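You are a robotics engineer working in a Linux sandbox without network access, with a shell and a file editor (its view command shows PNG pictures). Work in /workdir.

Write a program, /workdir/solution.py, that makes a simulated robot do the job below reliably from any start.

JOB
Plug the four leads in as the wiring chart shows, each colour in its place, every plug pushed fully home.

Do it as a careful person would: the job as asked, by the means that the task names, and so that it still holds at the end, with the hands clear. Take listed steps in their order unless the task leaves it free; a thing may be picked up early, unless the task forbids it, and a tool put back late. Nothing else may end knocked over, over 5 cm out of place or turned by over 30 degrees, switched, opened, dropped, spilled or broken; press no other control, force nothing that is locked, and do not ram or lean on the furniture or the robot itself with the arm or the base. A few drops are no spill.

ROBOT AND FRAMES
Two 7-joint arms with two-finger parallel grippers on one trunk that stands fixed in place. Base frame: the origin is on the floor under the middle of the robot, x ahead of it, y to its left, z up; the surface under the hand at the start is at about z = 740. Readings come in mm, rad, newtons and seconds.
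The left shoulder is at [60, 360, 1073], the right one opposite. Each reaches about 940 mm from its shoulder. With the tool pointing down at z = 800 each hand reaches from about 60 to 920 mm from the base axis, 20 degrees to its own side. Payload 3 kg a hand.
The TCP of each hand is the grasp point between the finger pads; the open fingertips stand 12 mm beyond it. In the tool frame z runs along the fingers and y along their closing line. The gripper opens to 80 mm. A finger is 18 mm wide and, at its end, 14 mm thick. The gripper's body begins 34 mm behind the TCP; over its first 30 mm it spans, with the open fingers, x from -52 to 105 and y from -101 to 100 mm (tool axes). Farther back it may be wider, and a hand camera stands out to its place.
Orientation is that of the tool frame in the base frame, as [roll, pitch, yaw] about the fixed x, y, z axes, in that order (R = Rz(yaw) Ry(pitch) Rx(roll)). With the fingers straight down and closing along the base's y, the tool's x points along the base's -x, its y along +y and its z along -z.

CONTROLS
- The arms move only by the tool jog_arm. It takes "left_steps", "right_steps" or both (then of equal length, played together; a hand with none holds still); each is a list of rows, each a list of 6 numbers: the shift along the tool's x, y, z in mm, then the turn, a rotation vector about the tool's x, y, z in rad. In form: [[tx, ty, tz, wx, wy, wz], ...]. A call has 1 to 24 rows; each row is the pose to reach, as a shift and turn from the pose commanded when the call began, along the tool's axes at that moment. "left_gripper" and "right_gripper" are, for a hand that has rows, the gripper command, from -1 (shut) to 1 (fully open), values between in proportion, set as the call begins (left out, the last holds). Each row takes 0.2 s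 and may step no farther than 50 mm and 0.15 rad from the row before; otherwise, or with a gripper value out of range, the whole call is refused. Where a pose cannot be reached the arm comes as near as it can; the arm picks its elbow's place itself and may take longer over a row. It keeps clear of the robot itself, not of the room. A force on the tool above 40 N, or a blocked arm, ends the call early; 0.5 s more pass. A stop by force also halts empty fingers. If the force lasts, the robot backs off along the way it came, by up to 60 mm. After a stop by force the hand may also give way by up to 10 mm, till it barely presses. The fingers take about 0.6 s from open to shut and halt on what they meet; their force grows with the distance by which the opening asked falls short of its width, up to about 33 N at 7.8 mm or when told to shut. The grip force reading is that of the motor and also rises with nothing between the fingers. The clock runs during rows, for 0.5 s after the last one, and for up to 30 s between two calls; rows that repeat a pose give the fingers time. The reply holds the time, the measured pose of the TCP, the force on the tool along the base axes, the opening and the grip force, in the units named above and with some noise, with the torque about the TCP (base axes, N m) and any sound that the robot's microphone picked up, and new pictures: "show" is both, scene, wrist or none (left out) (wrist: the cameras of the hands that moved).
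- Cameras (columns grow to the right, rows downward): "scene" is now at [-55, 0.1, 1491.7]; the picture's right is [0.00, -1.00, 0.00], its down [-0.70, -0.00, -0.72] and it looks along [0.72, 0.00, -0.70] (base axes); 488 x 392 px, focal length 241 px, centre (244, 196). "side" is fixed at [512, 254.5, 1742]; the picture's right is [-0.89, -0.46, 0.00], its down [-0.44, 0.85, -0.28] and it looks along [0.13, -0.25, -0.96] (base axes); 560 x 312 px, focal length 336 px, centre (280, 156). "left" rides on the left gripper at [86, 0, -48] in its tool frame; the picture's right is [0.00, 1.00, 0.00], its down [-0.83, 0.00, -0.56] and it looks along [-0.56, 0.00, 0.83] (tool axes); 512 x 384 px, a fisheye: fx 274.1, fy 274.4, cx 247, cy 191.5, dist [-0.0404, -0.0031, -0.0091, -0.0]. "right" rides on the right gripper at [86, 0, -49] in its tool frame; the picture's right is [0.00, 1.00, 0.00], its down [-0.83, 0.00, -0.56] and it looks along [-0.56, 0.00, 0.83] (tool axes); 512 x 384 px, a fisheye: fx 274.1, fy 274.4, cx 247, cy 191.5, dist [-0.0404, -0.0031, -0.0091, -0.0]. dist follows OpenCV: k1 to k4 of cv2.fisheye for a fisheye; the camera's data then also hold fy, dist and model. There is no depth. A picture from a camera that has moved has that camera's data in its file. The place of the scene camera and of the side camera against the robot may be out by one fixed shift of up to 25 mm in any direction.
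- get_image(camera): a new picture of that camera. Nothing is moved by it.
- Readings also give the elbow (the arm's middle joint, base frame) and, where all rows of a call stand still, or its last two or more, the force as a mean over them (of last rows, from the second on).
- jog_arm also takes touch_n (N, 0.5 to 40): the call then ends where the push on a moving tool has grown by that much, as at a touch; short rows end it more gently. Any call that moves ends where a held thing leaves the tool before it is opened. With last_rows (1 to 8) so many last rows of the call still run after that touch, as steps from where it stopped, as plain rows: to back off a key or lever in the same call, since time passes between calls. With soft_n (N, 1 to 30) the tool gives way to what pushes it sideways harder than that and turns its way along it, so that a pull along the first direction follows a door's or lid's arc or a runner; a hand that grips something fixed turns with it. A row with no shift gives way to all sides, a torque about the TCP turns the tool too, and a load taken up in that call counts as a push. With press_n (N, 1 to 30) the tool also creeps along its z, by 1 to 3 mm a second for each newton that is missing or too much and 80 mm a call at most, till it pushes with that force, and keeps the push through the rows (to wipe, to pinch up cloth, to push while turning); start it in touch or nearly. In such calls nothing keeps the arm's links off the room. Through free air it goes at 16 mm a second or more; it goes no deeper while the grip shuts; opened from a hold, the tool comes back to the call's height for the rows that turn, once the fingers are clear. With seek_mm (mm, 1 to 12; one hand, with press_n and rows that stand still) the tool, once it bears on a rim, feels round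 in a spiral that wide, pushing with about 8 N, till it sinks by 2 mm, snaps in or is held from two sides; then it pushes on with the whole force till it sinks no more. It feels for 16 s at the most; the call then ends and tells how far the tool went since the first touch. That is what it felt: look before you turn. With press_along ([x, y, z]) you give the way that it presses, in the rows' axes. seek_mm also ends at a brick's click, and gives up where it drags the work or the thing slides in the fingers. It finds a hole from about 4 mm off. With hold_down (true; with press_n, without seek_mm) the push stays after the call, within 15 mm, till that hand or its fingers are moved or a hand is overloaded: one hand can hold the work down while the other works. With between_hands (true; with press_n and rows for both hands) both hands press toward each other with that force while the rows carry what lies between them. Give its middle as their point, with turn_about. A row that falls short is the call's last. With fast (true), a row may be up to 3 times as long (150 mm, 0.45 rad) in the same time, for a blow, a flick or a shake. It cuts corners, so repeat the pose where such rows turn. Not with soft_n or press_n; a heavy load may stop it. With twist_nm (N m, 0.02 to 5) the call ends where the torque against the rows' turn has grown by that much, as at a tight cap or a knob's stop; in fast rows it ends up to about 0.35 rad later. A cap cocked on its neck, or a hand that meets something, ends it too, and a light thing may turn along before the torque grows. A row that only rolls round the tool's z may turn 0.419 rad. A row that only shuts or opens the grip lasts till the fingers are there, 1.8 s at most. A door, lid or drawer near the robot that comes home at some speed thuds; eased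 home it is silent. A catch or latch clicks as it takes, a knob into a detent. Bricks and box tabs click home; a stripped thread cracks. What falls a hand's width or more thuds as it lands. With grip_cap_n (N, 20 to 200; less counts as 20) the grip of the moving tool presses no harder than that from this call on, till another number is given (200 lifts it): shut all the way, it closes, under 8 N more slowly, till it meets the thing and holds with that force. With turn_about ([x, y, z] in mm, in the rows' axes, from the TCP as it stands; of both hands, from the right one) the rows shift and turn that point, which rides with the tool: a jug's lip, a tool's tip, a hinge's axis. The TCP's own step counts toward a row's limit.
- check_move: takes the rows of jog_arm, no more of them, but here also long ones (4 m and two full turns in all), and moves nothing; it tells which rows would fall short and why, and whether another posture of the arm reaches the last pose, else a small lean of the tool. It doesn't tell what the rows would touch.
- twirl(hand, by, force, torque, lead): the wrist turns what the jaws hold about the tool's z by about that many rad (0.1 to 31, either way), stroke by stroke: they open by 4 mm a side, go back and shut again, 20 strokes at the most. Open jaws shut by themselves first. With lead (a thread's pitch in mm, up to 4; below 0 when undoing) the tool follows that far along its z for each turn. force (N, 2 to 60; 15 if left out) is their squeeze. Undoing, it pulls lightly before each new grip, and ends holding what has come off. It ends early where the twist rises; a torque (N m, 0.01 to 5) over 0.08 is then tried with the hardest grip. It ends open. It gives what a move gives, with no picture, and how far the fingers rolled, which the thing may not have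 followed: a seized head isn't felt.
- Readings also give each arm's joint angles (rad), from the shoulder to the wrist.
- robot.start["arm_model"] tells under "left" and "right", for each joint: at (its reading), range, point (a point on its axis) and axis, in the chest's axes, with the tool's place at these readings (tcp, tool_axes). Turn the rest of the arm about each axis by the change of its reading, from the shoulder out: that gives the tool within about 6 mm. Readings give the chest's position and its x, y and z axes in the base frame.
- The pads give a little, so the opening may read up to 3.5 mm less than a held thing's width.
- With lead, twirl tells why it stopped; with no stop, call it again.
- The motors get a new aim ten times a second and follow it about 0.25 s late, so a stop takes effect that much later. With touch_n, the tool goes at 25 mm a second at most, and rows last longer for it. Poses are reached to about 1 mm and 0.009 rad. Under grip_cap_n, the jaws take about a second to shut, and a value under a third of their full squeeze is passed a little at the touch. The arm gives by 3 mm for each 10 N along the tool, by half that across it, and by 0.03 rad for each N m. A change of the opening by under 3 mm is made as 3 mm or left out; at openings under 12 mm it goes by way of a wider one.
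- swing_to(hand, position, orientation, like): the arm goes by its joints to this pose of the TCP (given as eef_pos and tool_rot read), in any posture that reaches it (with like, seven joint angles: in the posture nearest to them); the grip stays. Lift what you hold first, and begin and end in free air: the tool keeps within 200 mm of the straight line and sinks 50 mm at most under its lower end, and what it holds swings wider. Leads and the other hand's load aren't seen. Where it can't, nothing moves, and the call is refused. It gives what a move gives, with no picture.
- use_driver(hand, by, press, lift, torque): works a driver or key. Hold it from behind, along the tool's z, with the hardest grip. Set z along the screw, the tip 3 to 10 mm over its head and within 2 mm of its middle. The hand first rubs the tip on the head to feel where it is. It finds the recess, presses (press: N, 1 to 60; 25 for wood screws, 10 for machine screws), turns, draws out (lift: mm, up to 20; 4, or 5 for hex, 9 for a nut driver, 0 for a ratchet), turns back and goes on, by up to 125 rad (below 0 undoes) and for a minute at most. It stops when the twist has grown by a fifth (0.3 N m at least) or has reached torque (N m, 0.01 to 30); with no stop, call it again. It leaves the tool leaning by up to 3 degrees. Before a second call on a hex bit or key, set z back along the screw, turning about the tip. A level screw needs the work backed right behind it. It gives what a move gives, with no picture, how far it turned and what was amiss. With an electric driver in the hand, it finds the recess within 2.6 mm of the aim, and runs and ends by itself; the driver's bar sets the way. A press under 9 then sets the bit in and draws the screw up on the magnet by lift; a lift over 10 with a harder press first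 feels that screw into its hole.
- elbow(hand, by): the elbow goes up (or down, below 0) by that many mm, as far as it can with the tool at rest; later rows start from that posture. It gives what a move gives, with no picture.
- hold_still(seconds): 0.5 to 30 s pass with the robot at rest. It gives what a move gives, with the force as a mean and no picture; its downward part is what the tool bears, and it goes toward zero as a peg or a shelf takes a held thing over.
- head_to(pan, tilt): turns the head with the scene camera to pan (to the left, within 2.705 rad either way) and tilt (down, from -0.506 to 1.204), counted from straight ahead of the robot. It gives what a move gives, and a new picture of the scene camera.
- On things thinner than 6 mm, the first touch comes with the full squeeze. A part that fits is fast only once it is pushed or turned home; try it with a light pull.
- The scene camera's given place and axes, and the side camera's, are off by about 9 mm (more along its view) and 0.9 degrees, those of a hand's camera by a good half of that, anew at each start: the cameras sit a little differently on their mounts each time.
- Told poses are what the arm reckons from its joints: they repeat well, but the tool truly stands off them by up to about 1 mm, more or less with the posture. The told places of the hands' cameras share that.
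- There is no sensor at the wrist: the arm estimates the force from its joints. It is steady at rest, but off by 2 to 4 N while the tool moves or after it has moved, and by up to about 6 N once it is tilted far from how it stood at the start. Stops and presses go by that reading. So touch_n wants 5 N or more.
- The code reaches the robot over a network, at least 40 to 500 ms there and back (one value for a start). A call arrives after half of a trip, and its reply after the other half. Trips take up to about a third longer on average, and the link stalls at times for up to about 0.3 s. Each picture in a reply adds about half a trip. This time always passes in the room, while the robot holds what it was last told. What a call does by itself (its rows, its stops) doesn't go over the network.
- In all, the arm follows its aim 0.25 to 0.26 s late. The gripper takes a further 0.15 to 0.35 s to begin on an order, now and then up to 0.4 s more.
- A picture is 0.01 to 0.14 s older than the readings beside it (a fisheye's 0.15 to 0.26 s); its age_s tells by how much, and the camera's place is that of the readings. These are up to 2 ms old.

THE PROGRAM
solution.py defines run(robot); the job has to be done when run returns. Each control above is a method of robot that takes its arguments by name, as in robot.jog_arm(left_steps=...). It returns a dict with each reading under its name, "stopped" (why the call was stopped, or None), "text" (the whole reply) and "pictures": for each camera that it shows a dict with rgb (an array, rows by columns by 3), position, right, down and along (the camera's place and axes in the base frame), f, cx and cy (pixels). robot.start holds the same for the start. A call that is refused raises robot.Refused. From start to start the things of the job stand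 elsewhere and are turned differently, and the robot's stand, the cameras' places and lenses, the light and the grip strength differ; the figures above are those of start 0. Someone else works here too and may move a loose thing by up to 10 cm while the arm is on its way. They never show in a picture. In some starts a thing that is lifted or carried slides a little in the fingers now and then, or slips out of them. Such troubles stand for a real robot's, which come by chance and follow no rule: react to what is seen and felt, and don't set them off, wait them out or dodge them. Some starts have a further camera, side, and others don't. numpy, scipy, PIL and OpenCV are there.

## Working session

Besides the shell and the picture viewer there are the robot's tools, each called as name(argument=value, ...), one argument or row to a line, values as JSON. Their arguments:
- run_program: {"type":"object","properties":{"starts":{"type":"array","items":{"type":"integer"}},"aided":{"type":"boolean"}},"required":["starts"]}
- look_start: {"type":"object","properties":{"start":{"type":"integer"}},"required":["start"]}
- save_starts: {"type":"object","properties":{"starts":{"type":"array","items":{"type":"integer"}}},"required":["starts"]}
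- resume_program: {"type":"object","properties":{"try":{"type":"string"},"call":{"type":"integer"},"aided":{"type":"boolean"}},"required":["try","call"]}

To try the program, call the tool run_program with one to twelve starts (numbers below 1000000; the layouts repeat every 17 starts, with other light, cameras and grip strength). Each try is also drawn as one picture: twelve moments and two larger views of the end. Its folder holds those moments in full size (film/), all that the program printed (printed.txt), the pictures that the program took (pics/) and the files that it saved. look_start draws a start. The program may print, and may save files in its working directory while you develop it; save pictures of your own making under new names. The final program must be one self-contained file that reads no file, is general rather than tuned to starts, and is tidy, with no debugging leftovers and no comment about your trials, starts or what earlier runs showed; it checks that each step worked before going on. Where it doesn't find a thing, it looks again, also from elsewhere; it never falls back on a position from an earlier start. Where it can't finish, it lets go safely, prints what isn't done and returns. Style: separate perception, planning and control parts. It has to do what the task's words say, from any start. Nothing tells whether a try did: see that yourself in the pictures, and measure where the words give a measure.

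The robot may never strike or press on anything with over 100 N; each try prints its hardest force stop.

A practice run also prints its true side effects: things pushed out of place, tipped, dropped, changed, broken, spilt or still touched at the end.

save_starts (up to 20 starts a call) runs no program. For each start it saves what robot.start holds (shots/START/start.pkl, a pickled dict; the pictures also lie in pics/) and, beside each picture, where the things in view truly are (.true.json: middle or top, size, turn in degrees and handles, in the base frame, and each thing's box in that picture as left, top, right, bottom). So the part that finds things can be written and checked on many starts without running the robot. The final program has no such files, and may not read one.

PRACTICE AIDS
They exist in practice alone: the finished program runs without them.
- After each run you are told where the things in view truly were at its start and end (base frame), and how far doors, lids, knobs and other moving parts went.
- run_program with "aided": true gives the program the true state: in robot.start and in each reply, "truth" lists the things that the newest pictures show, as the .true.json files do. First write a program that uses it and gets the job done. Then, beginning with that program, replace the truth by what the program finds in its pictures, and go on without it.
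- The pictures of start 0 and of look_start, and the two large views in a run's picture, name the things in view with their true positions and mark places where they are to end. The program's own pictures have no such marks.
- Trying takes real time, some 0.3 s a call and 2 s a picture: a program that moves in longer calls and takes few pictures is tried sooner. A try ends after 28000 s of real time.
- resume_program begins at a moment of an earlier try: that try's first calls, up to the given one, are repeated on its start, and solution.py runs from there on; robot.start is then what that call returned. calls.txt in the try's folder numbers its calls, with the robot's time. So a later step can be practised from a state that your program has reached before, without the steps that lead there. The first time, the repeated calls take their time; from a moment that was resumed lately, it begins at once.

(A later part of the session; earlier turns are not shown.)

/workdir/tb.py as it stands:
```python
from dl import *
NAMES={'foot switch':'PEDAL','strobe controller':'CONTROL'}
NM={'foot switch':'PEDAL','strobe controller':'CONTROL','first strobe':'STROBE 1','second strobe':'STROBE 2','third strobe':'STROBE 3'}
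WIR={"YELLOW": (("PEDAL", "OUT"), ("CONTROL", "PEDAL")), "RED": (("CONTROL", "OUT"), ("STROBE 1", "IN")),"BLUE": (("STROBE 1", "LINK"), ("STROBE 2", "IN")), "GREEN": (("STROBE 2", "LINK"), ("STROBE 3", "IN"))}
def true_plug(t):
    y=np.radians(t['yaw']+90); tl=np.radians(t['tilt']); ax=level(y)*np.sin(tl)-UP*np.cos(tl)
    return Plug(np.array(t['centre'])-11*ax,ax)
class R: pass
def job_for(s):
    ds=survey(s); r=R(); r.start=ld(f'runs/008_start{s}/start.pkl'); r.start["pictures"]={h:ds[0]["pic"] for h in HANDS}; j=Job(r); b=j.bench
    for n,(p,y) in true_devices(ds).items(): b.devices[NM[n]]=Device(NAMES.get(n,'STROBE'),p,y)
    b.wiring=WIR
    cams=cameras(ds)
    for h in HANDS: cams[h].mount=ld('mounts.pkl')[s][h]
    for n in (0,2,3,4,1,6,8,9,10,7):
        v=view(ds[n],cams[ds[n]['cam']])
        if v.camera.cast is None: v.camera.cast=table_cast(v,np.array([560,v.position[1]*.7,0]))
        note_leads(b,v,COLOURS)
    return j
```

```bash
cd /workdir && cat parts/p4_plan.py
```

```text
# ---- Picking a plug up and bringing it to its socket, or to a better place

OPENING = 30.0                      # of the fingers, to take a plug and to let it go
CARRY_Z = TABLE_Z + 365.0           # of the TCP when a whole lead hangs from the hand
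PIN_DEPTH = PIN_END - (SEATED_Z - DECK_Z)
CORD_SPAN = 235.0                   # how far apart the boots of one lead may be taken


@dataclass(frozen=True)
class Grip:
    """A way to take a lying plug: the hand leans toward the pin, or away from it. It may come
    askew, for the closing fingers turn the plug straight."""
    lean: float = LEAN
    skew: float = 0.0
    camera_ahead: bool = True

    @property
    def opening(self):
        return OPENING + 44.0 * abs(self.skew)

    def straight(self):
        return replace(self, skew=0.0)

    def pose(self, plug):
        """The pose at which the fingers touch the table on both sides of the barrel."""
        height = 12.0 * np.cos(self.lean) + 9.0 * abs(np.sin(self.lean))
        axes = tool_axes(yaw_of(plug.axis) + self.skew, self.lean, self.camera_ahead)
        height = max(TABLE_Z + height, plug.middle[2])
        return Pose(at_height(plug.point(GRIP_PLACE * self.lean / LEAN), height), axes)

    def hold(self):
        """The plug in the tool frame, once it is gripped."""
        plug = Plug(LYING_Z * UP, level(0.0))
        return plug.in_tool(self.straight().pose(plug))


# The grips that may be used, best first.
PLUGGING_GRIPS = sorted((Grip(lean, skew) for lean in (LEAN, 0.65, 0.52) for skew in (0.0, 0.25, -0.25, 0.5, -0.5)),
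                        key=lambda grip: LEAN - grip.lean + 0.4 * abs(grip.skew))
MOVING_GRIPS = [Grip(lean, skew, ahead) for skew in (0.0, 0.4, -0.4)
                for lean, ahead in ((-0.3, False), (0.3, True), (-0.3, True), (0.3, False), (-LEAN, False), (LEAN, True))]


@dataclass
class Plan:
    """What a hand does with one plug; its poses, by name, all lie on the route."""
    colour: str
    plug: Plug
    grip: Grip
    poses: dict
    socket: tuple = None            # None if the plug is only laid elsewhere
    route: Route = None

    @property
    def hand(self):
        return self.route.hand


def standing_pose(hold, tip, yaw):
    """The pose, leaning toward yaw, at which the held plug stands upright on this point."""
    axes = tool_axes(yaw, np.arctan2(hold.axis[0], hold.axis[2]))
    return Pose(tip - axes @ hold.point(PIN_END), axes)


def picking_poses(plug, grip, lift):
    pose = grip.pose(plug)
    return {"look": pose.shifted(75.0 * UP - 25.0 * pose.axes[:, 2]), "above": pose.shifted(40.0 * UP),
            "grip": pose, "lifted": pose.shifted(lift * UP)}


def raised_pose(plug, grip):
    """The whole lead hangs from the hand."""
    return Pose(at_height(plug.point(-40.0), CARRY_Z), grip.pose(plug).axes)


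def halfway_pose(start, end, hand):
    """The middle of a turn; a roll of the wrist goes the way round that this arm allows."""
    halfway = start.toward(end, 0.5).shifted(20.0 * UP)
    roll = rotation_vector(start.axes.T @ end.axes)
    if np.linalg.norm(roll) > 2.2 and roll[2] * SIDE[hand] > 0:
        halfway.axes = halfway.axes @ rotation(np.pi * unit(roll))
    return halfway


def seating_poses(place, yaw, hold):
    seat = standing_pose(hold, place - PIN_DEPTH * UP, yaw)
    return {"hover": seat.shifted((PIN_DEPTH + 8.0) * UP), "seat": seat}


def nearing_poses(place, yaw, start, hand):
    """For a lead's second plug; the camera sees the socket beyond it."""
    near = Pose(place + 60.0 * UP, tool_axes(yaw, LEAN))
    sight = near.shifted(70.0 * UP - 65.0 * level(yaw))
    return {"halfway": halfway_pose(start, sight, hand), "sight": sight,
            "low": near.shifted(20.0 * UP - 45.0 * level(yaw))}


def landing_poses(place, yaw, outward, back):
    """For a lead's first plug: the hanging one is set down so far out from the socket, and drawn
    after the hand as low as can be, so that it stays away from the box."""
    near = Pose(place + 60.0 * UP, tool_axes(yaw, LEAN))
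    carried = Pose(at_height(place + back * outward, CARRY_Z - 30.0), near.axes)
    return {"carried": carried, "landed": carried.shifted(-75.0 * UP),
            "sight": near.shifted(135.0 * outward + 75.0 * UP), "low": near.shifted(105.0 * outward)}


def laying_poses(laid, grip, lift):
    rest = grip.straight().pose(laid)
    return {"over": rest.shifted(lift * UP), "rest": rest}


class Planner:
    """Chooses hand, grip and way for what is to be done with a plug."""
    GOOD_COST = 4.0

    def __init__(self, bench, models):
        self.bench, self.models = bench, models
        self.daring = 0.0           # from 0 to 1: how much of the usual gaps may be given up
        self.failures = Counter()   # by (colour, grip, hand)
        self.laid = []              # the (colour, place) of every plug that has been moved

    def hand_room(self, poses, socket=None, opening=OPENING):
        return hand_room(poses, self.bench.blocks(socket), opening) + 4.0 * self.daring

    def clutter(self, colour, but=None):
        """Points of the other leads, and of this lead's plugs but one, on the table."""
        points = [points for other, points in self.bench.cords.items() if other != colour]
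        points += [[plug.point(along) for along in range(-27, 50, 3)]
                   for plugs in self.bench.loose.values() for plug in plugs if plug is not but]
        return np.vstack([np.zeros((4, 3)), *points])

    def finger_room(self, colour, plug, grip=Grip()):
        """The gap between the clutter and the patch of table that the fingers sweep."""
        patch = Block(plug.point(-2.0), (9.0, grip.opening / 2 + 14.0, 50.0), yaw_of(plug.axis) + grip.skew)
        return np.sort(patch.distance(self.clutter(colour, plug)))[3]

    def box_room(self, points):
        return np.min([block.distance(points) for device in self.bench.devices.values()
                       for block in device.blocks()])

    def on_table(self, point):
        """Whether the point is in the part of the table that lies before the boxes."""
        origins = np.array([device.origin for device in self.bench.devices.values()])
        return (point[0] > self.bench.middle()[0] - 400.0
                and origins[:, 1].min() - 130.0 < point[1] < origins[:, 1].max() + 130.0)

    def within_cord(self, colour, plug):
        """Whether the plug can be here without pulling at the lead's end that is plugged in."""
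        return all(np.linalg.norm(anchor.point(BOOT_END) - plug.point(BOOT_END)) < CORD_SPAN
                   for anchor in self.bench.anchors(colour))

    def routes(self, hand, poses, anchors=(0,), socket=None):
        """This arm's ways through the poses, best first."""
        if self.hand_room(subdivided(poses, 25.0, 0.2), socket) < 0:
            return []
        routes = [route for anchor in anchors
                  for route in self.models[hand].routes(poses, self.bench.blocks(socket), anchor, 10.0 * self.daring)]
        return sorted(routes, key=lambda route: route.cost)

    def routed(self, plan, hand):
        """The plan with this arm's best route, or None. While a whole lead hangs from the hand,
        the arm is free to change its posture."""
        poses = list(plan.poses.values())
        if "carried" in plan.poses:
            split = list(plan.poses).index("carried")
            seconds = self.routes(hand, poses[split:], [len(poses) - split - 1], plan.socket)
            firsts = self.routes(hand, poses[:split], [1]) if seconds else []
            route = self.models[hand].bridged(firsts, seconds, self.bench.blocks())
        else:
            route = next(iter(self.routes(hand, poses, [1, len(poses) - 1], plan.socket)), None)
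        return replace(plan, route=route) if route else None

    def best(self, candidates):
        """Of pairs of a plan and a hand, the first that is good, or else the best."""
        plans = []
        for plan, hand in candidates:
            plan = self.routed(plan, hand)
            if plan is not None:
                plans.append(plan)
                if plan.route.cost < self.GOOD_COST or len(plans) > 4:
                    break
        return min(plans, key=lambda plan: plan.route.cost, default=None)

    def pickings(self, colour, plug, grips, side):
        """The pairs of a grip and a hand with which the plug can be taken, that side's hand first."""
        for grip, hand in itertools.product(grips, HANDS if side > 0 else HANDS[::-1]):
            if (self.failures[colour, grip, hand] < 2
                    and self.finger_room(colour, plug, grip) > 3.0 - 14.0 * self.daring
                    and self.hand_room([grip.pose(plug)], None, grip.opening) > 0
                    and self.routes(hand, list(picking_poses(plug, grip, 50.0).values()))):
                yield grip, hand

    def plugging_yaws(self, socket, liked, hold):
        """The ways that the hand may lean at this socket, best first."""
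        seat, rated = self.bench.place(socket) - PIN_DEPTH * UP, []
        for yaw in np.linspace(-0.9, 0.9, 13):
            room = self.hand_room([standing_pose(hold, seat, yaw)], socket)
            if room > 0:
                rated.append((abs(yaw - liked) - 0.05 * min(room, 8.0), yaw))
        return [yaw for _, yaw in sorted(rated)]

    def trails(self, colour, socket):
        """Directions out from the socket along which the lead's other plug may be drawn, best first."""
        place = at_height(self.bench.place(socket), LYING_Z)
        clutter = np.vstack([np.zeros((1, 3)), *[points for other, points in self.bench.cords.items() if other != colour]])

        def worth(outward):
            room = np.mean([min(flat_distance(clutter, place + way * outward).min(), 40.0) for way in (100, 130, 160, 200)])
            return 0.5 * room + self.box_room(place + 110.0 * outward)

        return sorted((level(np.pi + swerve) for swerve in (0.0, 0.25, -0.25, 0.5, -0.5)), key=worth, reverse=True)

    def curl(self, colour, plug):
        """1 if the plug's cord will bend to the left of the hand that holds it upright, else -1."""
        offsets = self.bench.cords[colour] - plug.middle
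        return 1.0 if (offsets @ Grip().pose(plug).axes[:, 1]).sum() > 0 else -1.0

    def plugging(self, colour, plug, socket):
        """A plan that puts this plug into this socket, or None."""
        place, first = self.bench.place(socket), not self.bench.anchors(colour)

        def candidates(grip, hand):
            start = picking_poses(plug, grip, 100.0)
            liked = 0.6 * self.curl(colour, plug) if first else -0.15 * SIDE[hand]
            for yaw in self.plugging_yaws(socket, liked, grip.hold())[:7:1 if first else 2]:
                ending = seating_poses(place, yaw, grip.hold())
                if not self.routes(hand, list(ending.values()), socket=socket):
                    continue
                if first:
                    ways = [{"raised": raised_pose(plug, grip)} | landing_poses(place, yaw, outward, back)
                            for outward in self.trails(colour, socket)[:2] for back in (270.0, 220.0)]
                else:
                    ways = [nearing_poses(place, yaw, start["lifted"], hand)]
                for way in ways:
                    yield Plan(colour, plug, grip, start | way | ending, socket), hand

        pickings = itertools.islice(self.pickings(colour, plug, PLUGGING_GRIPS, plug.middle[1] + place[1]), 8)
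        return self.best(pair for picking in pickings for pair in candidates(*picking))

    def resting_places(self, colour, plug):
        """Plugs laid on free table, from where they are likely to be plugged in well."""
        bench, anchors = self.bench, self.bench.anchors(colour)
        clutter = self.clutter(colour, plug)
        middle = np.mean([bench.place(end) for end in bench.open_ends(colour)], 0)
        rated = []
        for back, left in itertools.product(range(120, 301, 20), range(-210, 211, 30)):
            spot = at_height(middle + [-back, left, 0.0], LYING_Z)
            outward = yaw_of(spot - anchors[0].middle) if anchors else 0.0
            for swerve in (-0.8, -0.4, 0.0, 0.4, 0.8):
                laid = Plug(spot, level(outward + swerve))
                box_room = self.box_room(spot)
                if not (self.on_table(laid.point(-150.0)) and self.within_cord(colour, laid)
                        and box_room > (140.0 if anchors else 90.0)):
                    continue
                span = min(model.span(Grip().pose(laid)) for model in self.models.values())
                room = min(flat_distance(clutter, laid.point(along)).min() for along in (-60.0, -15.0, 15.0, 40.0))
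                worth = (min(room, 50.0) - 0.1 * abs(spot[1] - 0.7 * middle[1]) - 20.0 * abs(swerve)
                         + (0.5 if anchors else -0.05) * box_room - 500.0 * max(span - 0.9, 0.0)
                         - 25.0 * sum(own == colour and flat_distance(place, spot) < 60.0 for own, place in self.laid))
                if room > 12.0:
                    rated.append((worth, laid))
        return [laid for _, laid in sorted(rated, key=lambda pair: -pair[0])]

    def moving(self, colour, plug):
        """A plan that lays this plug where a plan for plugging it in exists, or None."""
        ends, anchored = self.bench.open_ends(colour), bool(self.bench.anchors(colour))
        grips = list(itertools.islice(self.pickings(colour, plug, MOVING_GRIPS, plug.middle[1]), 5))
        for laid in self.resting_places(colour, plug)[:45:3] if grips else []:

            def candidates():
                for grip, hand in grips:
                    poses = picking_poses(plug, grip, 30.0)
                    if not anchored:
                        over = Pose(at_height(laid.point(-120.0), CARRY_Z), grip.straight().pose(laid).axes)
                        poses |= {"raised": raised_pose(plug, grip), "carried": over, "landed": over.shifted(-60.0 * UP)}
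                    yield Plan(colour, plug, grip, poses | laying_poses(laid, grip, 30.0)), hand

            plan = self.best(candidates())
            if plan is not None and any(self.plugging(colour, laid, end) for end in ends):
                return plan
        return None

    def reseating(self, socket):
        """A plan that grips the plug which stands in this socket, to push it home; or None."""
        place, hold = self.bench.place(socket), Grip().hold()
        plug = Plug(self.bench.seated(socket).point(-self.bench.proud[socket]), -UP)

        def candidates():
            for yaw, hand in itertools.product(self.plugging_yaws(socket, 0.0, hold), HANDS):
                grip = standing_pose(hold, plug.point(PIN_END), yaw)
                poses = {"look": grip.shifted(-70.0 * grip.axes[:, 2]), "grip": grip,
                         "seat": seating_poses(place, yaw, hold)["seat"]}
                yield Plan(self.bench.colour_of(socket), plug, Grip(), poses, socket), hand

        self.daring = 0.5
        return self.best(candidates())

    def order(self):
        """The unfinished leads: first those begun, then those with a clear table before their sockets."""
        def urgency(colour):
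            front = np.mean([self.bench.place(end) for end in self.bench.wiring[colour]], 0) - 140.0 * level(0.0)
            points = [points for other, points in self.bench.cords.items() if other != colour]
            return len(self.bench.open_ends(colour)), (flat_distance(np.vstack([np.zeros(3), *points]), front) < 130.0).sum()
        return sorted(self.bench.unfinished(), key=urgency)

    def next_step(self, colour, daring):
        """The best thing to do next with a plug of this lead that has room for the fingers."""
        self.daring = daring
        plugs = sorted(self.bench.loose.get(colour, []), key=lambda plug: -self.finger_room(colour, plug))
        plans = []
        for socket, plug in itertools.product(self.bench.open_ends(colour), plugs):
            plans.append(self.plugging(colour, plug, socket))
            if plans[-1] is not None and plans[-1].route.cost < self.GOOD_COST:
                break
        plans = [plan for plan in plans if plan is not None and plan.route.cost < 3 * self.GOOD_COST]
        if plans:
            return min(plans, key=lambda plan: plan.route.cost)
        return next(filter(None, (self.moving(colour, plug) for plug in plugs)), None)
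```

```bash
cd /workdir && cat parts/p5_rig.py parts/p2d_hold.py parts/p2_see.py
```

```text
# ======================================================================================
# Control
# ======================================================================================

class Setback(Exception):
    """A step did not work out; the job goes on from a fresh look."""


class Refusal(Setback):
    """The robot refused a call and did not move."""


class Unseen(Setback):
    """A box was not seen in its place."""

    def __init__(self, name):
        super().__init__(f"{name} is not where it was")
        self.name = name


class Rig:
    """Moves the robot, takes pictures and keeps the latest readings."""
    GIVE = 0.4                      # mm by which the tool stays behind its aim for each newton

    def __init__(self, robot):
        self.robot = robot
        self.reading = robot.start
        self.snaps = 0              # how many have been heard so far
        self.models = {hand: ArmModel(robot.start, hand) for hand in HANDS}
        self.aims = {hand: self.pose(hand) for hand in HANDS}       # the poses last commanded
        self.cameras = {hand: Camera(robot.start["pictures"][hand], self.pose(hand)) for hand in HANDS}

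    def pose(self, hand):
        return Pose(np.array(self.reading[f"{hand}_eef_pos"]),
                    Rotation.from_euler("xyz", self.reading[f"{hand}_tool_rot"]).as_matrix())

    def posture(self, hand):
        return np.array(self.reading[f"{hand}_joint angles"])

    def width(self, hand):
        return self.reading[f"{hand}_width"]

    def force(self, hand):
        return np.array(self.reading[f"{hand}_contact_force"])

    def _call(self, control, **arguments):
        try:
            self.reading = getattr(self.robot, control)(**arguments)
        except self.robot.Refused as refusal:
            raise Refusal(f"{control} was refused: {refusal}") from refusal
        self.snaps += "snap" in self.reading["text"]
        return self.reading

    def _rows(self, hand, rows, **options):
        return self._call("jog_arm", **{f"{hand}_steps": np.asarray(rows, float).tolist()}, **options)

    def wait(self, seconds):
        self._call("hold_still", seconds=seconds)

    def look(self, hand):
        picture = self.robot.get_image(camera=hand)["pictures"][hand]
        return View(picture, self.cameras[hand], self.pose(hand), self.width(hand))

    def grip(self, hand, opening):
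        if abs(self.width(hand) - opening) > 2.0:
            self._rows(hand, np.zeros((1, 6)), **{f"{hand}_gripper": float(opening / 40.0 - 1.0)})

    def line(self, hand, goal, step=20.0, **options):
        """A straight move in steps of at most so many mm, as far as it gets."""
        here = self.aims[hand]
        count = min(here.steps_to(goal, step, 0.12), max(24, here.steps_to(goal, 48.0, 0.14)))
        whole = np.r_[here.to_tool(goal.position), rotation_vector(here.axes.T @ goal.axes)]
        reply = self._rows(hand, np.outer(np.arange(1, count + 1) / count, whole), **options)
        self.aims[hand] = self.pose(hand) if reply["stopped"] else goal
        return reply

    def press(self, hand, rows, force, along, **options):
        """Plays the rows while the tool presses along this direction of its own."""
        reply = self._rows(hand, rows, press_n=force, press_along=along.tolist(), **options)
        pose = self.pose(hand)
        self.aims[hand] = pose if reply["stopped"] else pose.shifted(self.GIVE * force * pose.axes @ along)
        return reply

    def jog(self, hand, goal, step=20.0):
        """A straight move through free air."""
        if not self.line(hand, goal, step)["stopped"] and self.pose(hand).steps_to(goal, 3.5, 0.03) > 1:
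            self.aims[hand] = self.pose(hand)
            self.line(hand, goal, step)
        self._confirm(hand, goal)

    def swing(self, hand, goal, posture):
        """A move by the joints."""
        angles = Rotation.from_matrix(goal.axes).as_euler("xyz")
        self._call("swing_to", hand=hand, position=goal.position.tolist(),
                   orientation=angles.tolist(), like=posture.tolist())
        self.aims[hand] = self.pose(hand) if self.reading["stopped"] else goal
        self._confirm(hand, goal)

    def _confirm(self, hand, goal):
        if self.reading["stopped"]:
            raise Setback(self.reading["stopped"])
        if self.pose(hand).steps_to(goal, 8.0, 0.06) > 1:
            self.aims[hand] = self.pose(hand)
            raise Setback(f"the {hand} hand fell short of its goal")

    def follow(self, route, until):
        """Goes along the route, up to the given pose of it, in moves that hardly leave it."""
        hand, last = route.hand, route.index(until)
        at = route.nearest(self.pose(hand), last)
        while at < last:
            end = self.models[hand].stride(route, at, last)
            try:
                self.swing(hand, route.poses[end], route.postures[end])
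            except Refusal:
                for pose in route.poses[at + 1:end + 1]:
                    self.jog(hand, pose)
            at = end

    def travel(self, route, blocks):
        """Goes through free air to the beginning of the route."""
        hand, model = route.hand, self.models[route.hand]
        way = model.transit(self.posture(hand), route.postures[0], blocks)
        if way is None and self.pose(hand).position[2] < CARRY_Z - 50.0:
            self.jog(hand, self.pose(hand).shifted(100.0 * UP - 30.0 * level(0.0)))
            way = model.transit(self.posture(hand), route.postures[0], blocks)
        if way is None:
            raise Setback(f"there is no free way for the {hand} arm")
        for posture in way[:-1]:
            self.swing(hand, model.pose_at(posture), posture)
        self.swing(hand, route.poses[0], route.postures[0])


# ---- The plug in the hand

def peak(values, places, near, within):
    """The place of the greatest value near this place, finer than the places' spacing."""
    fine = np.arange(near - within, near + within, 0.02)
    return fine[np.argmax(CubicSpline(places, values)(fine))]


def barrel_end(views, colour, grids, along, near):
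    """Where the barrel's colour ends toward the pin, and the grids' column of its middle; or
    None if no barrel is there. The grids run along the plug in steps of FINE_STEP."""
    image = np.mean([view.sample(view.rgb.astype(np.float32), grid) for view, grid in zip(views, grids)], 0)
    hue = (image[..., ::2] - image[..., 1:2]) @ np.array(COLOURS[colour], np.float32)
    hue = cv2.morphologyEx(hue, cv2.MORPH_CLOSE, np.ones((1, 21), np.uint8))
    body = cv2.blur(hue, (round(13.0 / FINE_STEP) | 1, round(9.0 / FINE_STEP) | 1))
    column = body[np.abs(along - near + 8.0) < 8.0].mean(0).argmax()
    rim = peak(-gaussian_filter1d(hue[:, max(column - 18, 0):column + 19].mean(1), 0.4 / FINE_STEP, order=1), along, near, 11.0)
    behind = (along > rim - 12.0) & (along < rim - 2.0)
    shade = np.mean([view.sample(tint(view, colour), grid[behind]) for view, grid in zip(views, grids)], 0)
    if shade[:, max(column - 22, 0):column + 23].mean() < 0.2:
        return None
    return rim, body[np.abs(along - rim + 6.0) < 1.0].mean(0).argmax()


def edge_directions(view, grid):
    """The picture's edges as complex numbers, whose angle is twice that of the edge's normal."""
    logs = blurred(np.log(view.sample(view.rgb.astype(np.float32), grid) + 12.0), 0.3 / FINE_STEP)
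    down, right = np.gradient(logs, FINE_STEP, axis=(0, 1))
    return ((right + 1j * down) ** 2).sum(2) / ((right ** 2 + down ** 2).sum(2) + 0.002) ** 0.8


@cache
def tip_pattern():
    """The edge directions of a pin's round end, and against them those of a pin that goes on."""
    radius = 2.8
    down, right = np.mgrid[-32:33, -20:21] * FINE_STEP
    outward = right + 1j * np.maximum(down + radius, 0.0)
    outline = np.exp(-((np.abs(outward) - radius) / 0.5) ** 2 + 2j * np.angle(outward))
    sides = np.exp(-((np.abs(right) - radius) / 0.5) ** 2)
    pattern = np.where(down < -radius, 0.3, 1.0) * outline - 0.3 * sides * (down > 0)
    return pattern / np.abs(pattern).sum()


def pin_ends(views, colour, expected):
    """Where the two ends of collar and pin seem to lie along the plug that is expected in the
    tool frame, from pictures with different things behind it; or None."""
    grid = plane_grid(expected.point(30.0), -expected.axis, np.array([0.0, 1.0, 0.0]), 84.0, 32.0, FINE_STEP)
    along, grids = (grid[:, 0] - expected.middle) @ expected.axis, [view.tool.to_base(grid) for view in views]
    found = barrel_end(views, colour, grids, along, BARREL_HALF)
    if found is None:
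        return None
    rim, column = found
    edges = np.mean([edge_directions(view, grid) for view, grid in zip(views, grids)], 0)
    scores = cv2.filter2D(edges.real, -1, tip_pattern().real) + cv2.filter2D(edges.imag, -1, tip_pattern().imag)
    scores = scores[:, max(column - 5, 0):column + 6].max(1)
    tip = peak(scores, along, rim + 34.5, 7.0)
    on_pin = np.abs(along - rim - 22.0) < 8.0
    shade = np.mean([view.sample(tint(view, colour), grid[on_pin]) for view, grid in zip(views, grids)], 0)
    is_cord = shade[:, max(column - 12, 0):column + 13].max(1).mean() > 0.5
    return np.array([rim, tip]) if np.interp(tip, along, scores) > 0.12 and not is_cord else None


def seeming_ends(plug, expected, eye):
    """What pin_ends gives for this plug, seen from this eye."""
    def facing(axis):
        return np.array([axis[2], 0.0, -axis[0]])
    rays = np.array([plug.point(along) + radius * facing(plug.axis) - eye
                     for along, radius in ((BARREL_HALF, BARREL_RADIUS), (PIN_END, PIN_RADIUS))])
    reach = (expected.middle - eye) @ facing(expected.axis) / (rays @ facing(expected.axis))
    return (eye + rays * reach[:, None] - expected.middle) @ expected.axis


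def gauge_camera(view, colour, hold):
    """Learns from a plug that is gripped, and still lies flat, how long its pin looks."""
    seen = pin_ends([view], colour, hold)
    if seen is not None:
        excess = np.diff(seen - seeming_ends(hold, hold, view.camera.position))[0]
        if abs(excess) < 2.5:
            view.camera.pin_excess.append(excess)


def held_plug(views, colour, expected):
    """The plug in the tool frame, or None. It may have slid and turned between the fingers;
    the length that its pin seems to have tells how far that has come toward the camera."""
    seen, camera = pin_ends(views, colour, expected), views[0].camera
    if seen is None:
        return None
    seen[1] -= np.median(camera.pin_excess or [0.0])

    def moved(slide, turn):
        axis = rotation([0.0, turn, 0.0]) @ expected.axis
        return Plug(expected.point(GRIP_PLACE) + (slide - GRIP_PLACE) * axis, axis)

    def misfit(unknowns):
        error = seeming_ends(moved(*unknowns), expected, camera.position) - seen
        return [error[0], error[1] - error[0], unknowns[1] * 1.5]

    return moved(*least_squares(misfit, np.zeros(2)).x)


def standing_height(view, colour, place):
    """How far the plug of this colour in the socket at this place stands above home, or None."""
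    sight = place - view.position
    grid = plane_grid(place + 25.0 * UP, UP, level(yaw_of(sight) - np.pi / 2), 80.0, 24.0, FINE_STEP)
    along = SEATED_Z - grid[:, 0, 2]
    seeming = BARREL_HALF - BARREL_RADIUS * sight[2] / np.linalg.norm(sight[:2])
    found = barrel_end([view], colour, [grid], along, seeming - 7.0)
    return None if found is None else seeming - found[0]


PROUD = 5.0                         # a plug that seems to stand higher than this is not home

# ======================================================================================
# Perception
# ======================================================================================

FINE_STEP = 0.25                    # mm to a pixel, where a part of a picture is looked at closely
FINGER_SECTIONS = (((0, 12), (14, 12), (0, -10), (16, -8)), ((2, -10), (16, -6), (12, -36), (30, -30)))
DIGIT_STROKES = {"1": (10, 24, 37, 8, 37, 92, 10, 92, 62, 92),
                 "2": (10, 26, 16, 13, 34, 8, 53, 13, 58, 30, 50, 47, 20, 72, 9, 92, 61, 92),
                 "3": (10, 24, 17, 12, 34, 8, 52, 12, 57, 28, 48, 43, 30, 48, 50, 53, 60, 70, 53, 87, 34, 92, 16, 88, 8, 75)}


class Camera:
    """A hand camera: its told pose in the tool frame, the shift and turn in its own axes that
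    correct that, the hue that the table top has in its pictures, and by how much a held plug's
    pin has looked longer than it should."""

    def __init__(self, picture, tool):
        axes = np.column_stack([picture["right"], picture["down"], picture["along"]])
        self.told = Pose(tool.to_tool(picture["position"]), Rotation.from_matrix(tool.axes.T @ axes).as_matrix())
        self.mount = np.zeros(6)
        self.cast = None
        self.pin_excess = []

    @property
    def position(self):
        return self.told.to_base(self.mount[:3])

    @property
    def axes(self):
        return self.told.axes @ cv2.Rodrigues(self.mount[3:])[0]


class View:
    """A picture of a hand camera (a fisheye), with the hand's pose and opening."""

    def __init__(self, picture, camera, tool, opening):
        self.rgb = picture["rgb"]
        self.camera, self.tool, self.opening = camera, tool, opening
        self.focal = np.array([picture["f"], picture["fy"]])
        self.centre = np.array([picture["cx"], picture["cy"]])
        self.lens = np.r_[np.asarray(picture["dist"], float)[::-1], 1.0]

    @property
    def position(self):
        return self.tool.to_base(self.camera.position)

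    @property
    def axes(self):
        return self.tool.axes @ self.camera.axes

    def project(self, points):
        local = (np.asarray(points) - self.position) @ self.axes
        radius = np.hypot(local[..., 0], local[..., 1]) + 1e-9
        angle = np.arctan2(radius, local[..., 2])
        held = np.minimum(angle, 1.3)
        bent = angle * np.polyval(self.lens, held ** 2)
        return local[..., :2] * (bent / radius)[..., None] * self.focal + self.centre

    def rays(self, pixels):
        local = (np.asarray(pixels) - self.centre) / self.focal
        bent = np.linalg.norm(local, axis=-1, keepdims=True) + 1e-9
        angle = bent
        for _ in range(10):
            angle = bent / np.polyval(self.lens, np.minimum(angle, 1.3) ** 2)
        return np.concatenate([local * np.sin(angle) / bent, np.cos(angle)], -1) @ self.axes.T

    def on_level(self, pixels, z):
        """Where the pixels' rays meet the horizontal plane at this height."""
        rays = self.rays(pixels)
        return self.position + rays * ((z - self.position[2]) / np.minimum(rays[..., 2:], -1e-3))

    def sample(self, image, points):
        """The image, which has this picture's layout, at a grid of points in the room."""
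        pixels = self.project(points).astype(np.float32)
        return cv2.remap(image, pixels[..., 0], pixels[..., 1], cv2.INTER_LINEAR)

    @cached_property
    def grey(self):
        """The logarithm of the brightness, in which shadows keep their contrast."""
        return np.log(self.rgb.mean(2, dtype=np.float32) + 12.0)

    @cached_property
    def clear(self):
        """1 where the picture shows the room, 0 where it shows the hand."""
        hand = np.zeros(self.rgb.shape[:2], np.uint8)
        edge = self.project(self.tool.to_base([(20, y, -27) for y in range(-130, 131, 10)]))
        cv2.fillPoly(hand, [np.vstack([edge, [(999, 999), (-999, 999)]]).astype(np.int32)], 1)
        for side, section in itertools.product((-1, 1), FINGER_SECTIONS):
            corners = [(x, side * (self.opening / 2 + y), z) for x in (-10, 10) for y, z in section]
            pixels = self.project(self.tool.to_base(corners)).astype(np.int32)
            cv2.fillConvexPoly(hand, cv2.convexHull(pixels), 1)
        return 1.0 - cv2.dilate(hand, np.ones((17, 17), np.uint8)).astype(np.float32)
```

```bash
cd /workdir && cat parts/p3_arm.py; cat drv.py dg.py
```

```text
# ======================================================================================
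# Planning
# ======================================================================================

TRUNK = Block(np.array([-40.0, 0.0, 1100.0]), (150.0, 170.0, 500.0))
TABLE = Block(np.array([700.0, 0.0, TABLE_Z - 100.0]), (600.0, 1200.0, 100.0))


def parked_pose(hand):
    return Pose(np.array([340.0, SIDE[hand] * 640.0, TABLE_Z + 390.0]), tool_axes(-1.3 * SIDE[hand], 0.0))


def hand_outline(opening):
    """Points on the outside of a hand, in the tool frame, and the gap that each must keep."""
    body = [(side * x, y, z) for x, z in ((0, -35), (20, -35), (27, -60), (32, -100))
            for side in (-1, 1) for y in np.linspace(-100, 100, 17)]
    fittings = [(x, y, z) for x, z in ((-52, -42), (-52, -82), (68, -57), (87, -45), (105, -70))
                for y in (-16, 0, 16)]
    fingers = [(x, side * (opening / 2 + y), z) for x in (-9, 9) for side in (-1, 1)
               for y, z in ((0, 12), (14, 12), (15, -6), (26, -26))]
    gaps = [5.0] * (len(body) + len(fittings)) + [1.0] * len(fingers)
    return np.array(body + fittings + fingers, float), np.array(gaps)


def hand_room(poses, blocks, opening):
    """The least spare gap between the hand at these poses and the blocks."""
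    outline, gaps = hand_outline(opening)
    points = np.array([pose.to_base(outline) for pose in poses])
    return min([(block.distance(points) - gaps).min() for block in blocks], default=np.inf)


def subdivided(poses, shift=45.0, turn=0.3):
    fine = [poses[0]]
    for start, end in zip(poses, poses[1:]):
        count = start.steps_to(end, shift, turn)
        fine += [start.toward(end, i / count) for i in range(1, count)] + [end]
    return fine


@dataclass
class Route:
    """Poses of one hand, close together, with the joint angles for each."""
    hand: str
    poses: list
    postures: np.ndarray
    cost: float

    def index(self, pose):
        return next(i for i, own in enumerate(self.poses) if own is pose)

    def reversed(self):
        return Route(self.hand, self.poses[::-1], self.postures[::-1], self.cost)

    def nearest(self, pose, last):
        """The index, up to last, of the route's pose that is most like this one."""
        return int(np.argmin([own.steps_to(pose, 1.0, 0.01) for own in self.poses[:last + 1]]))


class ArmModel:
    """The kinematics of one arm, for many postures at once."""
    SEEDS = 48
    LINK_GAP = 15.0

    def __init__(self, start, hand):
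        model = start["arm_model"][hand]
        chest, origin = np.array(start["chest axes"]).T, np.array(start["chest position"])
        self.hand = hand
        self.rest = np.array(model["at"])
        self.low, self.high = np.array(model["range"]).T
        self.points = np.array(model["point"]) @ chest.T + origin
        self.axes = unit(np.array(model["axis"]) @ chest.T)
        self.crosses = np.array([np.cross(np.eye(3), axis) for axis in self.axes])
        self.tool = Pose(chest @ model["tcp"] + origin,
                         Rotation.from_matrix(chest @ np.array(model["tool_axes"]).T).as_matrix())
        self.easy_low = np.maximum(self.low + 0.35, [-2.0, 0.2, -2.0, 0.85, -9, -9, -9])
        self.high[3] = min(self.high[3], 2.85)         # folded further, the arm meets itself
        self.easy_high = np.minimum(self.high - 0.35, [2.0, 9, 2.0, 9, 9, 2.3, 9])
        self.seeds = np.random.default_rng(0).uniform(
            [-1.0, 0.3, -1.0, 1.2, -2.5, 0.0, -3.2], [1.0, 1.2, 1.0, 2.4, 2.5, 1.5, 1.7],
            (self.SEEDS, 7))
        self.balls = self._link_balls()
        self.other_arm = Block(np.array([220.0, -SIDE[hand] * 660.0, TABLE_Z + 550.0]), (240.0, 130.0, 170.0))

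    def _link_balls(self):
        """The links as (the joint that carries it, middle, radius)."""
        elbow, wrist = self.points[3], self.points[4]
        forearm = self.axes[4] * np.sign(self.axes[4] @ (wrist - elbow))
        bulge = self.axes[5] * (-80.0 if self.hand == "left" else 80.0)
        return [(2, elbow, 105.0), (3, wrist - 300 * forearm, 70.0), (4, wrist - 210 * forearm, 70.0),
                (4, wrist - 100 * forearm + bulge, 48.0), (4, wrist + bulge, 55.0), (5, wrist, 62.0),
                *[(5, self.tool.to_base([0, 0, -back]), 58.0) for back in (150, 207, 250)]]

    def _links(self, postures):
        """How each link has turned and shifted from its place at the rest posture."""
        turn, shift = np.eye(3), np.zeros(3)
        links = []
        for point, cross, angle in zip(self.points, self.crosses, (postures - self.rest).T):
            angle = angle[:, None, None]
            own = np.eye(3) + np.sin(angle) * cross + (1 - np.cos(angle)) * (cross @ cross)
            shift = shift + (turn @ (point - own @ point)[..., None])[..., 0]
            turn = turn @ own
            links.append((turn, shift))
        return links

    def tool_at(self, postures):
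        turn, shift = self._links(postures)[-1]
        return turn @ self.tool.position + shift, turn @ self.tool.axes

    def pose_at(self, posture):
        places, axes = self.tool_at(posture[None])
        return Pose(places[0], axes[0])

    def span(self, pose):
        """How far the arm is stretched with the tool at this pose; 1 is its whole length."""
        shoulder, elbow, wrist = self.points[1], self.points[3], self.points[5]
        length = np.linalg.norm(elbow - shoulder) + np.linalg.norm(wrist - elbow)
        return np.linalg.norm(pose.to_base([0.0, 0.0, self.tool.to_tool(wrist)[2]]) - shoulder) / length

    def _excess(self, postures):
        return postures - np.clip(postures, self.easy_low, self.easy_high)

    def solve(self, postures, pose, rounds):
        """Moves the postures to the pose, away from the joints' ends; also tells the misses."""
        for remaining in range(rounds, -1, -1):
            links = self._links(postures)
            tcp = links[-1][0] @ self.tool.position + links[-1][1]
            off = pose.axes @ (links[-1][0] @ self.tool.axes).transpose(0, 2, 1)
            error = np.hstack([(pose.position - tcp) / 300.0, rotation_vector(off)])
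            if remaining == 0:
                return postures, np.linalg.norm(error, axis=1)
            axes = np.stack([turn @ axis for (turn, _), axis in zip(links, self.axes)], 1)
            points = np.stack([turn @ p + shift for (turn, shift), p in zip(links, self.points)], 1)
            columns = np.concatenate([np.cross(axes, tcp[:, None] - points) / 300.0, axes], 2)
            jacobian = columns.transpose(0, 2, 1)
            ease = -0.15 * self._excess(postures) * (remaining > 2)
            wanted = error[..., None] - jacobian @ ease[..., None]
            step = ease + (columns @ np.linalg.solve(jacobian @ columns + 1e-3 * np.eye(6), wanted))[..., 0]
            step *= 0.4 / np.maximum(np.abs(step).max(1, keepdims=True), 0.4)
            postures = np.clip(postures + step, self.low + 0.08, self.high - 0.08)

    def link_room(self, postures, blocks):
        """The spare gap between the links and the table, the trunk, the parked arm and the blocks."""
        links = self._links(postures)
        middles = np.stack([links[j][0] @ middle + links[j][1] for j, middle, _ in self.balls], 1)
        distance = np.min([middles[..., 2] - TABLE_Z, *[b.distance(middles) for b in [TRUNK, self.other_arm, *blocks]]], 0)
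        hand_gap = self.other_arm.distance(self.tool_at(postures)[0]) - 120.0
        return np.minimum((distance - [radius for _, _, radius in self.balls]).min(1), hand_gap) - self.LINK_GAP

    def routes(self, poses, blocks, anchor=0, slack=0.0):
        """The ways to lead the tool through the poses without a change of posture, best first.
        They are grown both ways from the pose with the index anchor. The links may come nearer
        to things than usual by slack."""
        before, after = subdivided(poses[:anchor + 1])[::-1], subdivided(poses[anchor:])
        postures, miss = self.solve(self.seeds, poses[anchor], 30)
        postures = postures[miss < 0.004]
        if not len(postures):
            return []
        sound = np.ones(len(postures), bool)
        halves = []
        for half in (before, after):
            chain = [postures]
            for pose in half[1:]:
                reached, miss = self.solve(chain[-1], pose, 5)
                sound &= (miss < 0.008) & (np.abs(reached - chain[-1]).max(1) < 0.7)
                chain.append(reached)
                if not sound.any():
                    return []
            halves.append(chain)
        chains = np.stack(halves[0][:0:-1] + halves[1], 1)[sound]
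        room = self.link_room(chains.reshape(-1, 7), blocks).reshape(len(chains), -1).min(1)
        strain = (self._excess(chains) ** 2).sum(2)
        cost = (10 * strain.max(1) + 10 * strain.mean(1) + np.maximum(1 - room / 40.0, 0)
                + 0.1 * np.linalg.norm(np.diff(chains, axis=1), axis=2).sum(1))
        return [Route(self.hand, before[:0:-1] + after, chains[i], cost[i])
                for i in np.argsort(cost) if room[i] > -slack]

    def bridged(self, firsts, seconds, blocks):
        """The best route that goes on from one of the first to one of the second by a move of the
        joints, in which the hand stays high and points down; or None."""
        def cost(pair):
            return pair[0].cost + pair[1].cost + 0.2 * np.linalg.norm(pair[1].postures[0] - pair[0].postures[-1])

        for first, second in sorted(itertools.product(firsts, seconds), key=cost)[:300:3]:
            start, end = first.postures[-1], second.postures[0]
            postures = np.linspace(start, end, 3 + int(np.abs(end - start).max() / 0.2))
            places, axes = self.tool_at(postures)
            low, high = places[[0, -1]].min(0) - (70.0, 70.0, 25.0), places[[0, -1]].max(0) + (50.0, 70.0, 150.0)
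            if ((low < places) & (places < high)).all() and axes[:, 2, 2].max() < -0.3 and self._room(postures, blocks) > 10.0:
                poses = first.poses + [Pose(*pair) for pair in zip(places, axes)][1:-1] + second.poses
                return Route(self.hand, poses, np.vstack([first.postures, postures[1:-1], second.postures]), cost((first, second)))
        return None

    def stride(self, route, first, last):
        """How far along the route one move by the joints may go without straying from it."""
        places = np.array([pose.position for pose in subdivided(route.poses[first:last + 1], 6.0)])
        for end in range(first + 2, last + 1):
            swept, _ = self.tool_at(np.linspace(route.postures[first], route.postures[end], 7))
            stray = np.linalg.norm(swept[:, None] - places, axis=2).min(1).max()
            if stray > 10.0 or np.abs(route.postures[end] - route.postures[first]).max() > 1.3:
                return end - 1
        return last

    def _is_free(self, start, end, blocks, least):
        postures = np.linspace(start, end, 3 + int(np.abs(end - start).max() / 0.06))
        return self._room(postures, blocks) > least

    def _room(self, postures, blocks):
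        poses = [Pose(*pair) for pair in zip(*self.tool_at(postures))]
        return min(self.link_room(postures, blocks).min(), hand_room(poses, [TABLE, TRUNK, *blocks], 80.0))

    def _raised(self, posture, rise):
        pose = self.pose_at(posture).shifted(rise * UP - 0.3 * rise * level(0.0))
        return self.solve(posture[None], pose, 15)[0][0]

    def transit(self, start, goal, blocks):
        """Postures that lead from start to goal by moves of the joints, clear of everything."""
        least = min(15.0, self._room(np.array([start, goal]), blocks) - 1.0)
        ways = [[start, goal]]
        for rise in (100.0, 200.0, 300.0):
            up, over = self._raised(start, rise), self._raised(goal, rise)
            ways += [[start, up, goal], [start, over, goal], [start, up, over, goal],
                     [start, up, self.rest, over, goal]]
        for way in ways:
            legs = list(zip(way, way[1:]))
            if all(self._is_free(a, b, blocks, least) for a, b in legs):
                return [posture for a, b in legs
                        for posture in np.linspace(a, b, 2 + int(np.abs(b - a).max() / 1.3))[1:]]
        return None


def viewing_pose(target, distance, yaw, slant, camera_ahead=False):
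    """The pose from which the hand camera looks at the target, toward yaw and so far from the
    vertical."""
    lean = slant + (CAMERA_SLANT if camera_ahead else -CAMERA_SLANT)
    axes = tool_axes(yaw, lean, camera_ahead)
    sight = level(yaw) * np.sin(slant) - UP * np.cos(slant)
    return Pose(target - distance * sight - axes @ CAMERA_PLACE, axes)

"""aided driver: the real program with diagnostics from the truth"""
import sys,time
sys.path.insert(0,'/workdir')
import sol
from sol import *
from dev import Logged
from tb import NM,NAMES,WIR,true_plug
L=None
import builtins
def print(*a,**k):
    with open('diag.txt','a') as f: builtins.print(*a,**k,file=f)
def both(*a): print(*a); builtins.print(*a)
sol.print=both
def plugs(c): return [t for t in L.truth or [] if t['name']==c.lower()+' plug']
def near(c,p):
    T=plugs(c)
    return min(T,key=lambda t:np.linalg.norm(t['centre']-p)) if T else None
def true_socket(sock):
    for t in L.truth or []:
        if NM.get(t['name'])==sock[0]:
            y=np.radians(t['yaw']+90); return Device(NAMES.get(t['name'],'STROBE'),at_height(np.array(t['centre'])-42.5*level(y),784),y).socket(sock[1])
def tag(): return f'[c{L.n} d{L.npic-1}]'
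def r1(v): return np.round(v,1)
H=sol.Handler
class DevHandler(H):
    def aim(s):
        p=s.plan; ref=s.bench.anchors(s.colour)
        print(tag(),s.colour,'lean %.2f skew %.2f'%(p.grip.lean,p.grip.skew),p.socket or ('move',p.grip.camera_ahead,(p.poses['rest'].position-(ref[0].middle if ref else 0))[:2].round()),p.hand,'cost %.1f'%p.route.cost,'yaw %.2f'%yaw_of(list(p.poses.values())[-1].axes[:,2]),'daring',s.planner.daring,'t',L.last['time'])
        G=H.aim(s); p=s.plan.plug; g=G.position; ax=level(yaw_of(G.axes[:,1]*(1 if p.axis@np.cross(G.axes[:,1],UP)>0 else -1))-np.pi/2-s.plan.grip.skew); p=Plug(at_height(g-GRIP_PLACE*s.plan.grip.lean/LEAN*ax,747 if g[2]<755 else g[2]),ax); t=near(s.colour,p.middle)
        if t:
            q=true_plug(t); d=np.array(t['centre'])-p.point(11)
            print('   aim',tag(),'err along %.1f across %.1f up %.1f yaw %.0f tilt %d'%(d@p.axis,d@np.cross(UP,p.axis),d[2],np.degrees(wrap(2*(yaw_of(q.axis)-yaw_of(p.axis)))/2),t['tilt']),*(['rel',(p.middle-ref[0].middle)[:2].round(),'dir %.0f'%np.degrees(yaw_of(p.axis))] if ref else []))
        return G
    def sight(s):
        try: H.sight(s)
        finally:
            if L.truth:
                t=near(s.colour,s.rig.pose(s.hand).position); pose=s.rig.pose(s.hand); ts=true_socket(s.plan.socket)
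                if s.hold is not None and t:
                    print('   sight',tag(),'theta %.1f'%np.degrees(np.arctan2(s.hold.axis[0],s.hold.axis[2])),'true tilt',t['tilt'],'centre err',r1(pose.to_tool(t['centre'])-s.hold.point(11)),'socket err',None if ts is None else r1((s.bench.place(s.plan.socket)-ts)[:2]),'w',s.rig.width(s.hand))
    def push_home(s):
        n=L.n; d=s.depth(); r=H.push_home(s)
        print('   push',tag(),'from %.1f'%d,'to %.1f'%s.depth(),'calls',L.n-n,r,s.rig.force(s.hand)); return r
    def enter(s,miss):
        n=L.n; r=H.enter(s,miss)
        if L.n-n>2 or not r: print('   enter calls',L.n-n,r,'depth %.1f'%s.depth())
        return r
    def plug_in(s):
        H.plug_in(s); t=near(s.colour,s.bench.place(s.plan.socket))
        if t: print('   end',tag(),t['centre'],t['tilt'])
sol.Handler=DevHandler
S=sol.Scout
class DevScout(S):
    def survey(s):
        S.survey(s); print(tag(),'wiring ok',s.bench.wiring==WIR,sorted(s.bench.devices,key=lambda n:-s.bench.devices[n].origin[1])==['PEDAL','CONTROL','STROBE 1','STROBE 2','STROBE 3']); import pickle; pickle.dump({h:c.mount for h,c in s.rig.cameras.items()},open('mounts.pkl','wb'))
sol.Scout=DevScout
SH=sol.standing_height; HS=[]
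def sh(v,c,p):
    r=SH(v,c,p); HS.append(None if r is None else round(float(r),1)); return r
sol.standing_height=sh
class DevJob(sol.Job):
    def step(s):
        try: sol.Job.step(s)
        except Setback as e:
            s.fails=getattr(s,'fails',0)+(3 if 'no plug' in str(e) else 1)
            if s.fails>9: raise Stop(str(e))
            print(tag(),end=' '); raise
class Stop(Exception): pass
def run(robot):
    global L
    L=Logged(robot); j=DevJob(L)
    try: j.run()
    except Stop as e: both('STOP',e)
    print('heights',HS)
    both('DONE',len(j.bench.plugged),'t',L.last['time'],'calls',L.n,'pics',L.npic)
    L.get_image(camera='scene')
import sys,re
for r in sys.argv[1:]:
    print('==',r)
    for l in open(f'runs/{r}/diag.txt'):
        l=l.rstrip()
        if l.startswith('   end') and re.search(r'792.0\] [012]$',l): continue
        if l.startswith('   push') and 'calls 2 True' in l: continue
        if l.startswith('   enter calls 3 True'): continue
        m=re.match(r'   sight.*theta (\S+) true tilt (\d+) centre err \[(.*?)\] socket err \[(.*?)\]',l)
        if m and abs(abs(float(m[1])-45)-int(m[2]))<3 and max(abs(float(x)) for x in (m[3]+' '+m[4]).split())<2.6: continue
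        m=re.match(r'   aim.*along (\S+) across (\S+) up (\S+) yaw (\S+) tilt (\d+)(.*)',l)
        if m and max(abs(float(m[i])) for i in (1,2,3))<3.1 and abs(float(m[4]))<8:
            if m[6]: print('       ',m[6])
            continue
        print(l.replace('daring 0.0 ','').replace("'",'').replace('array','')[:170])
```

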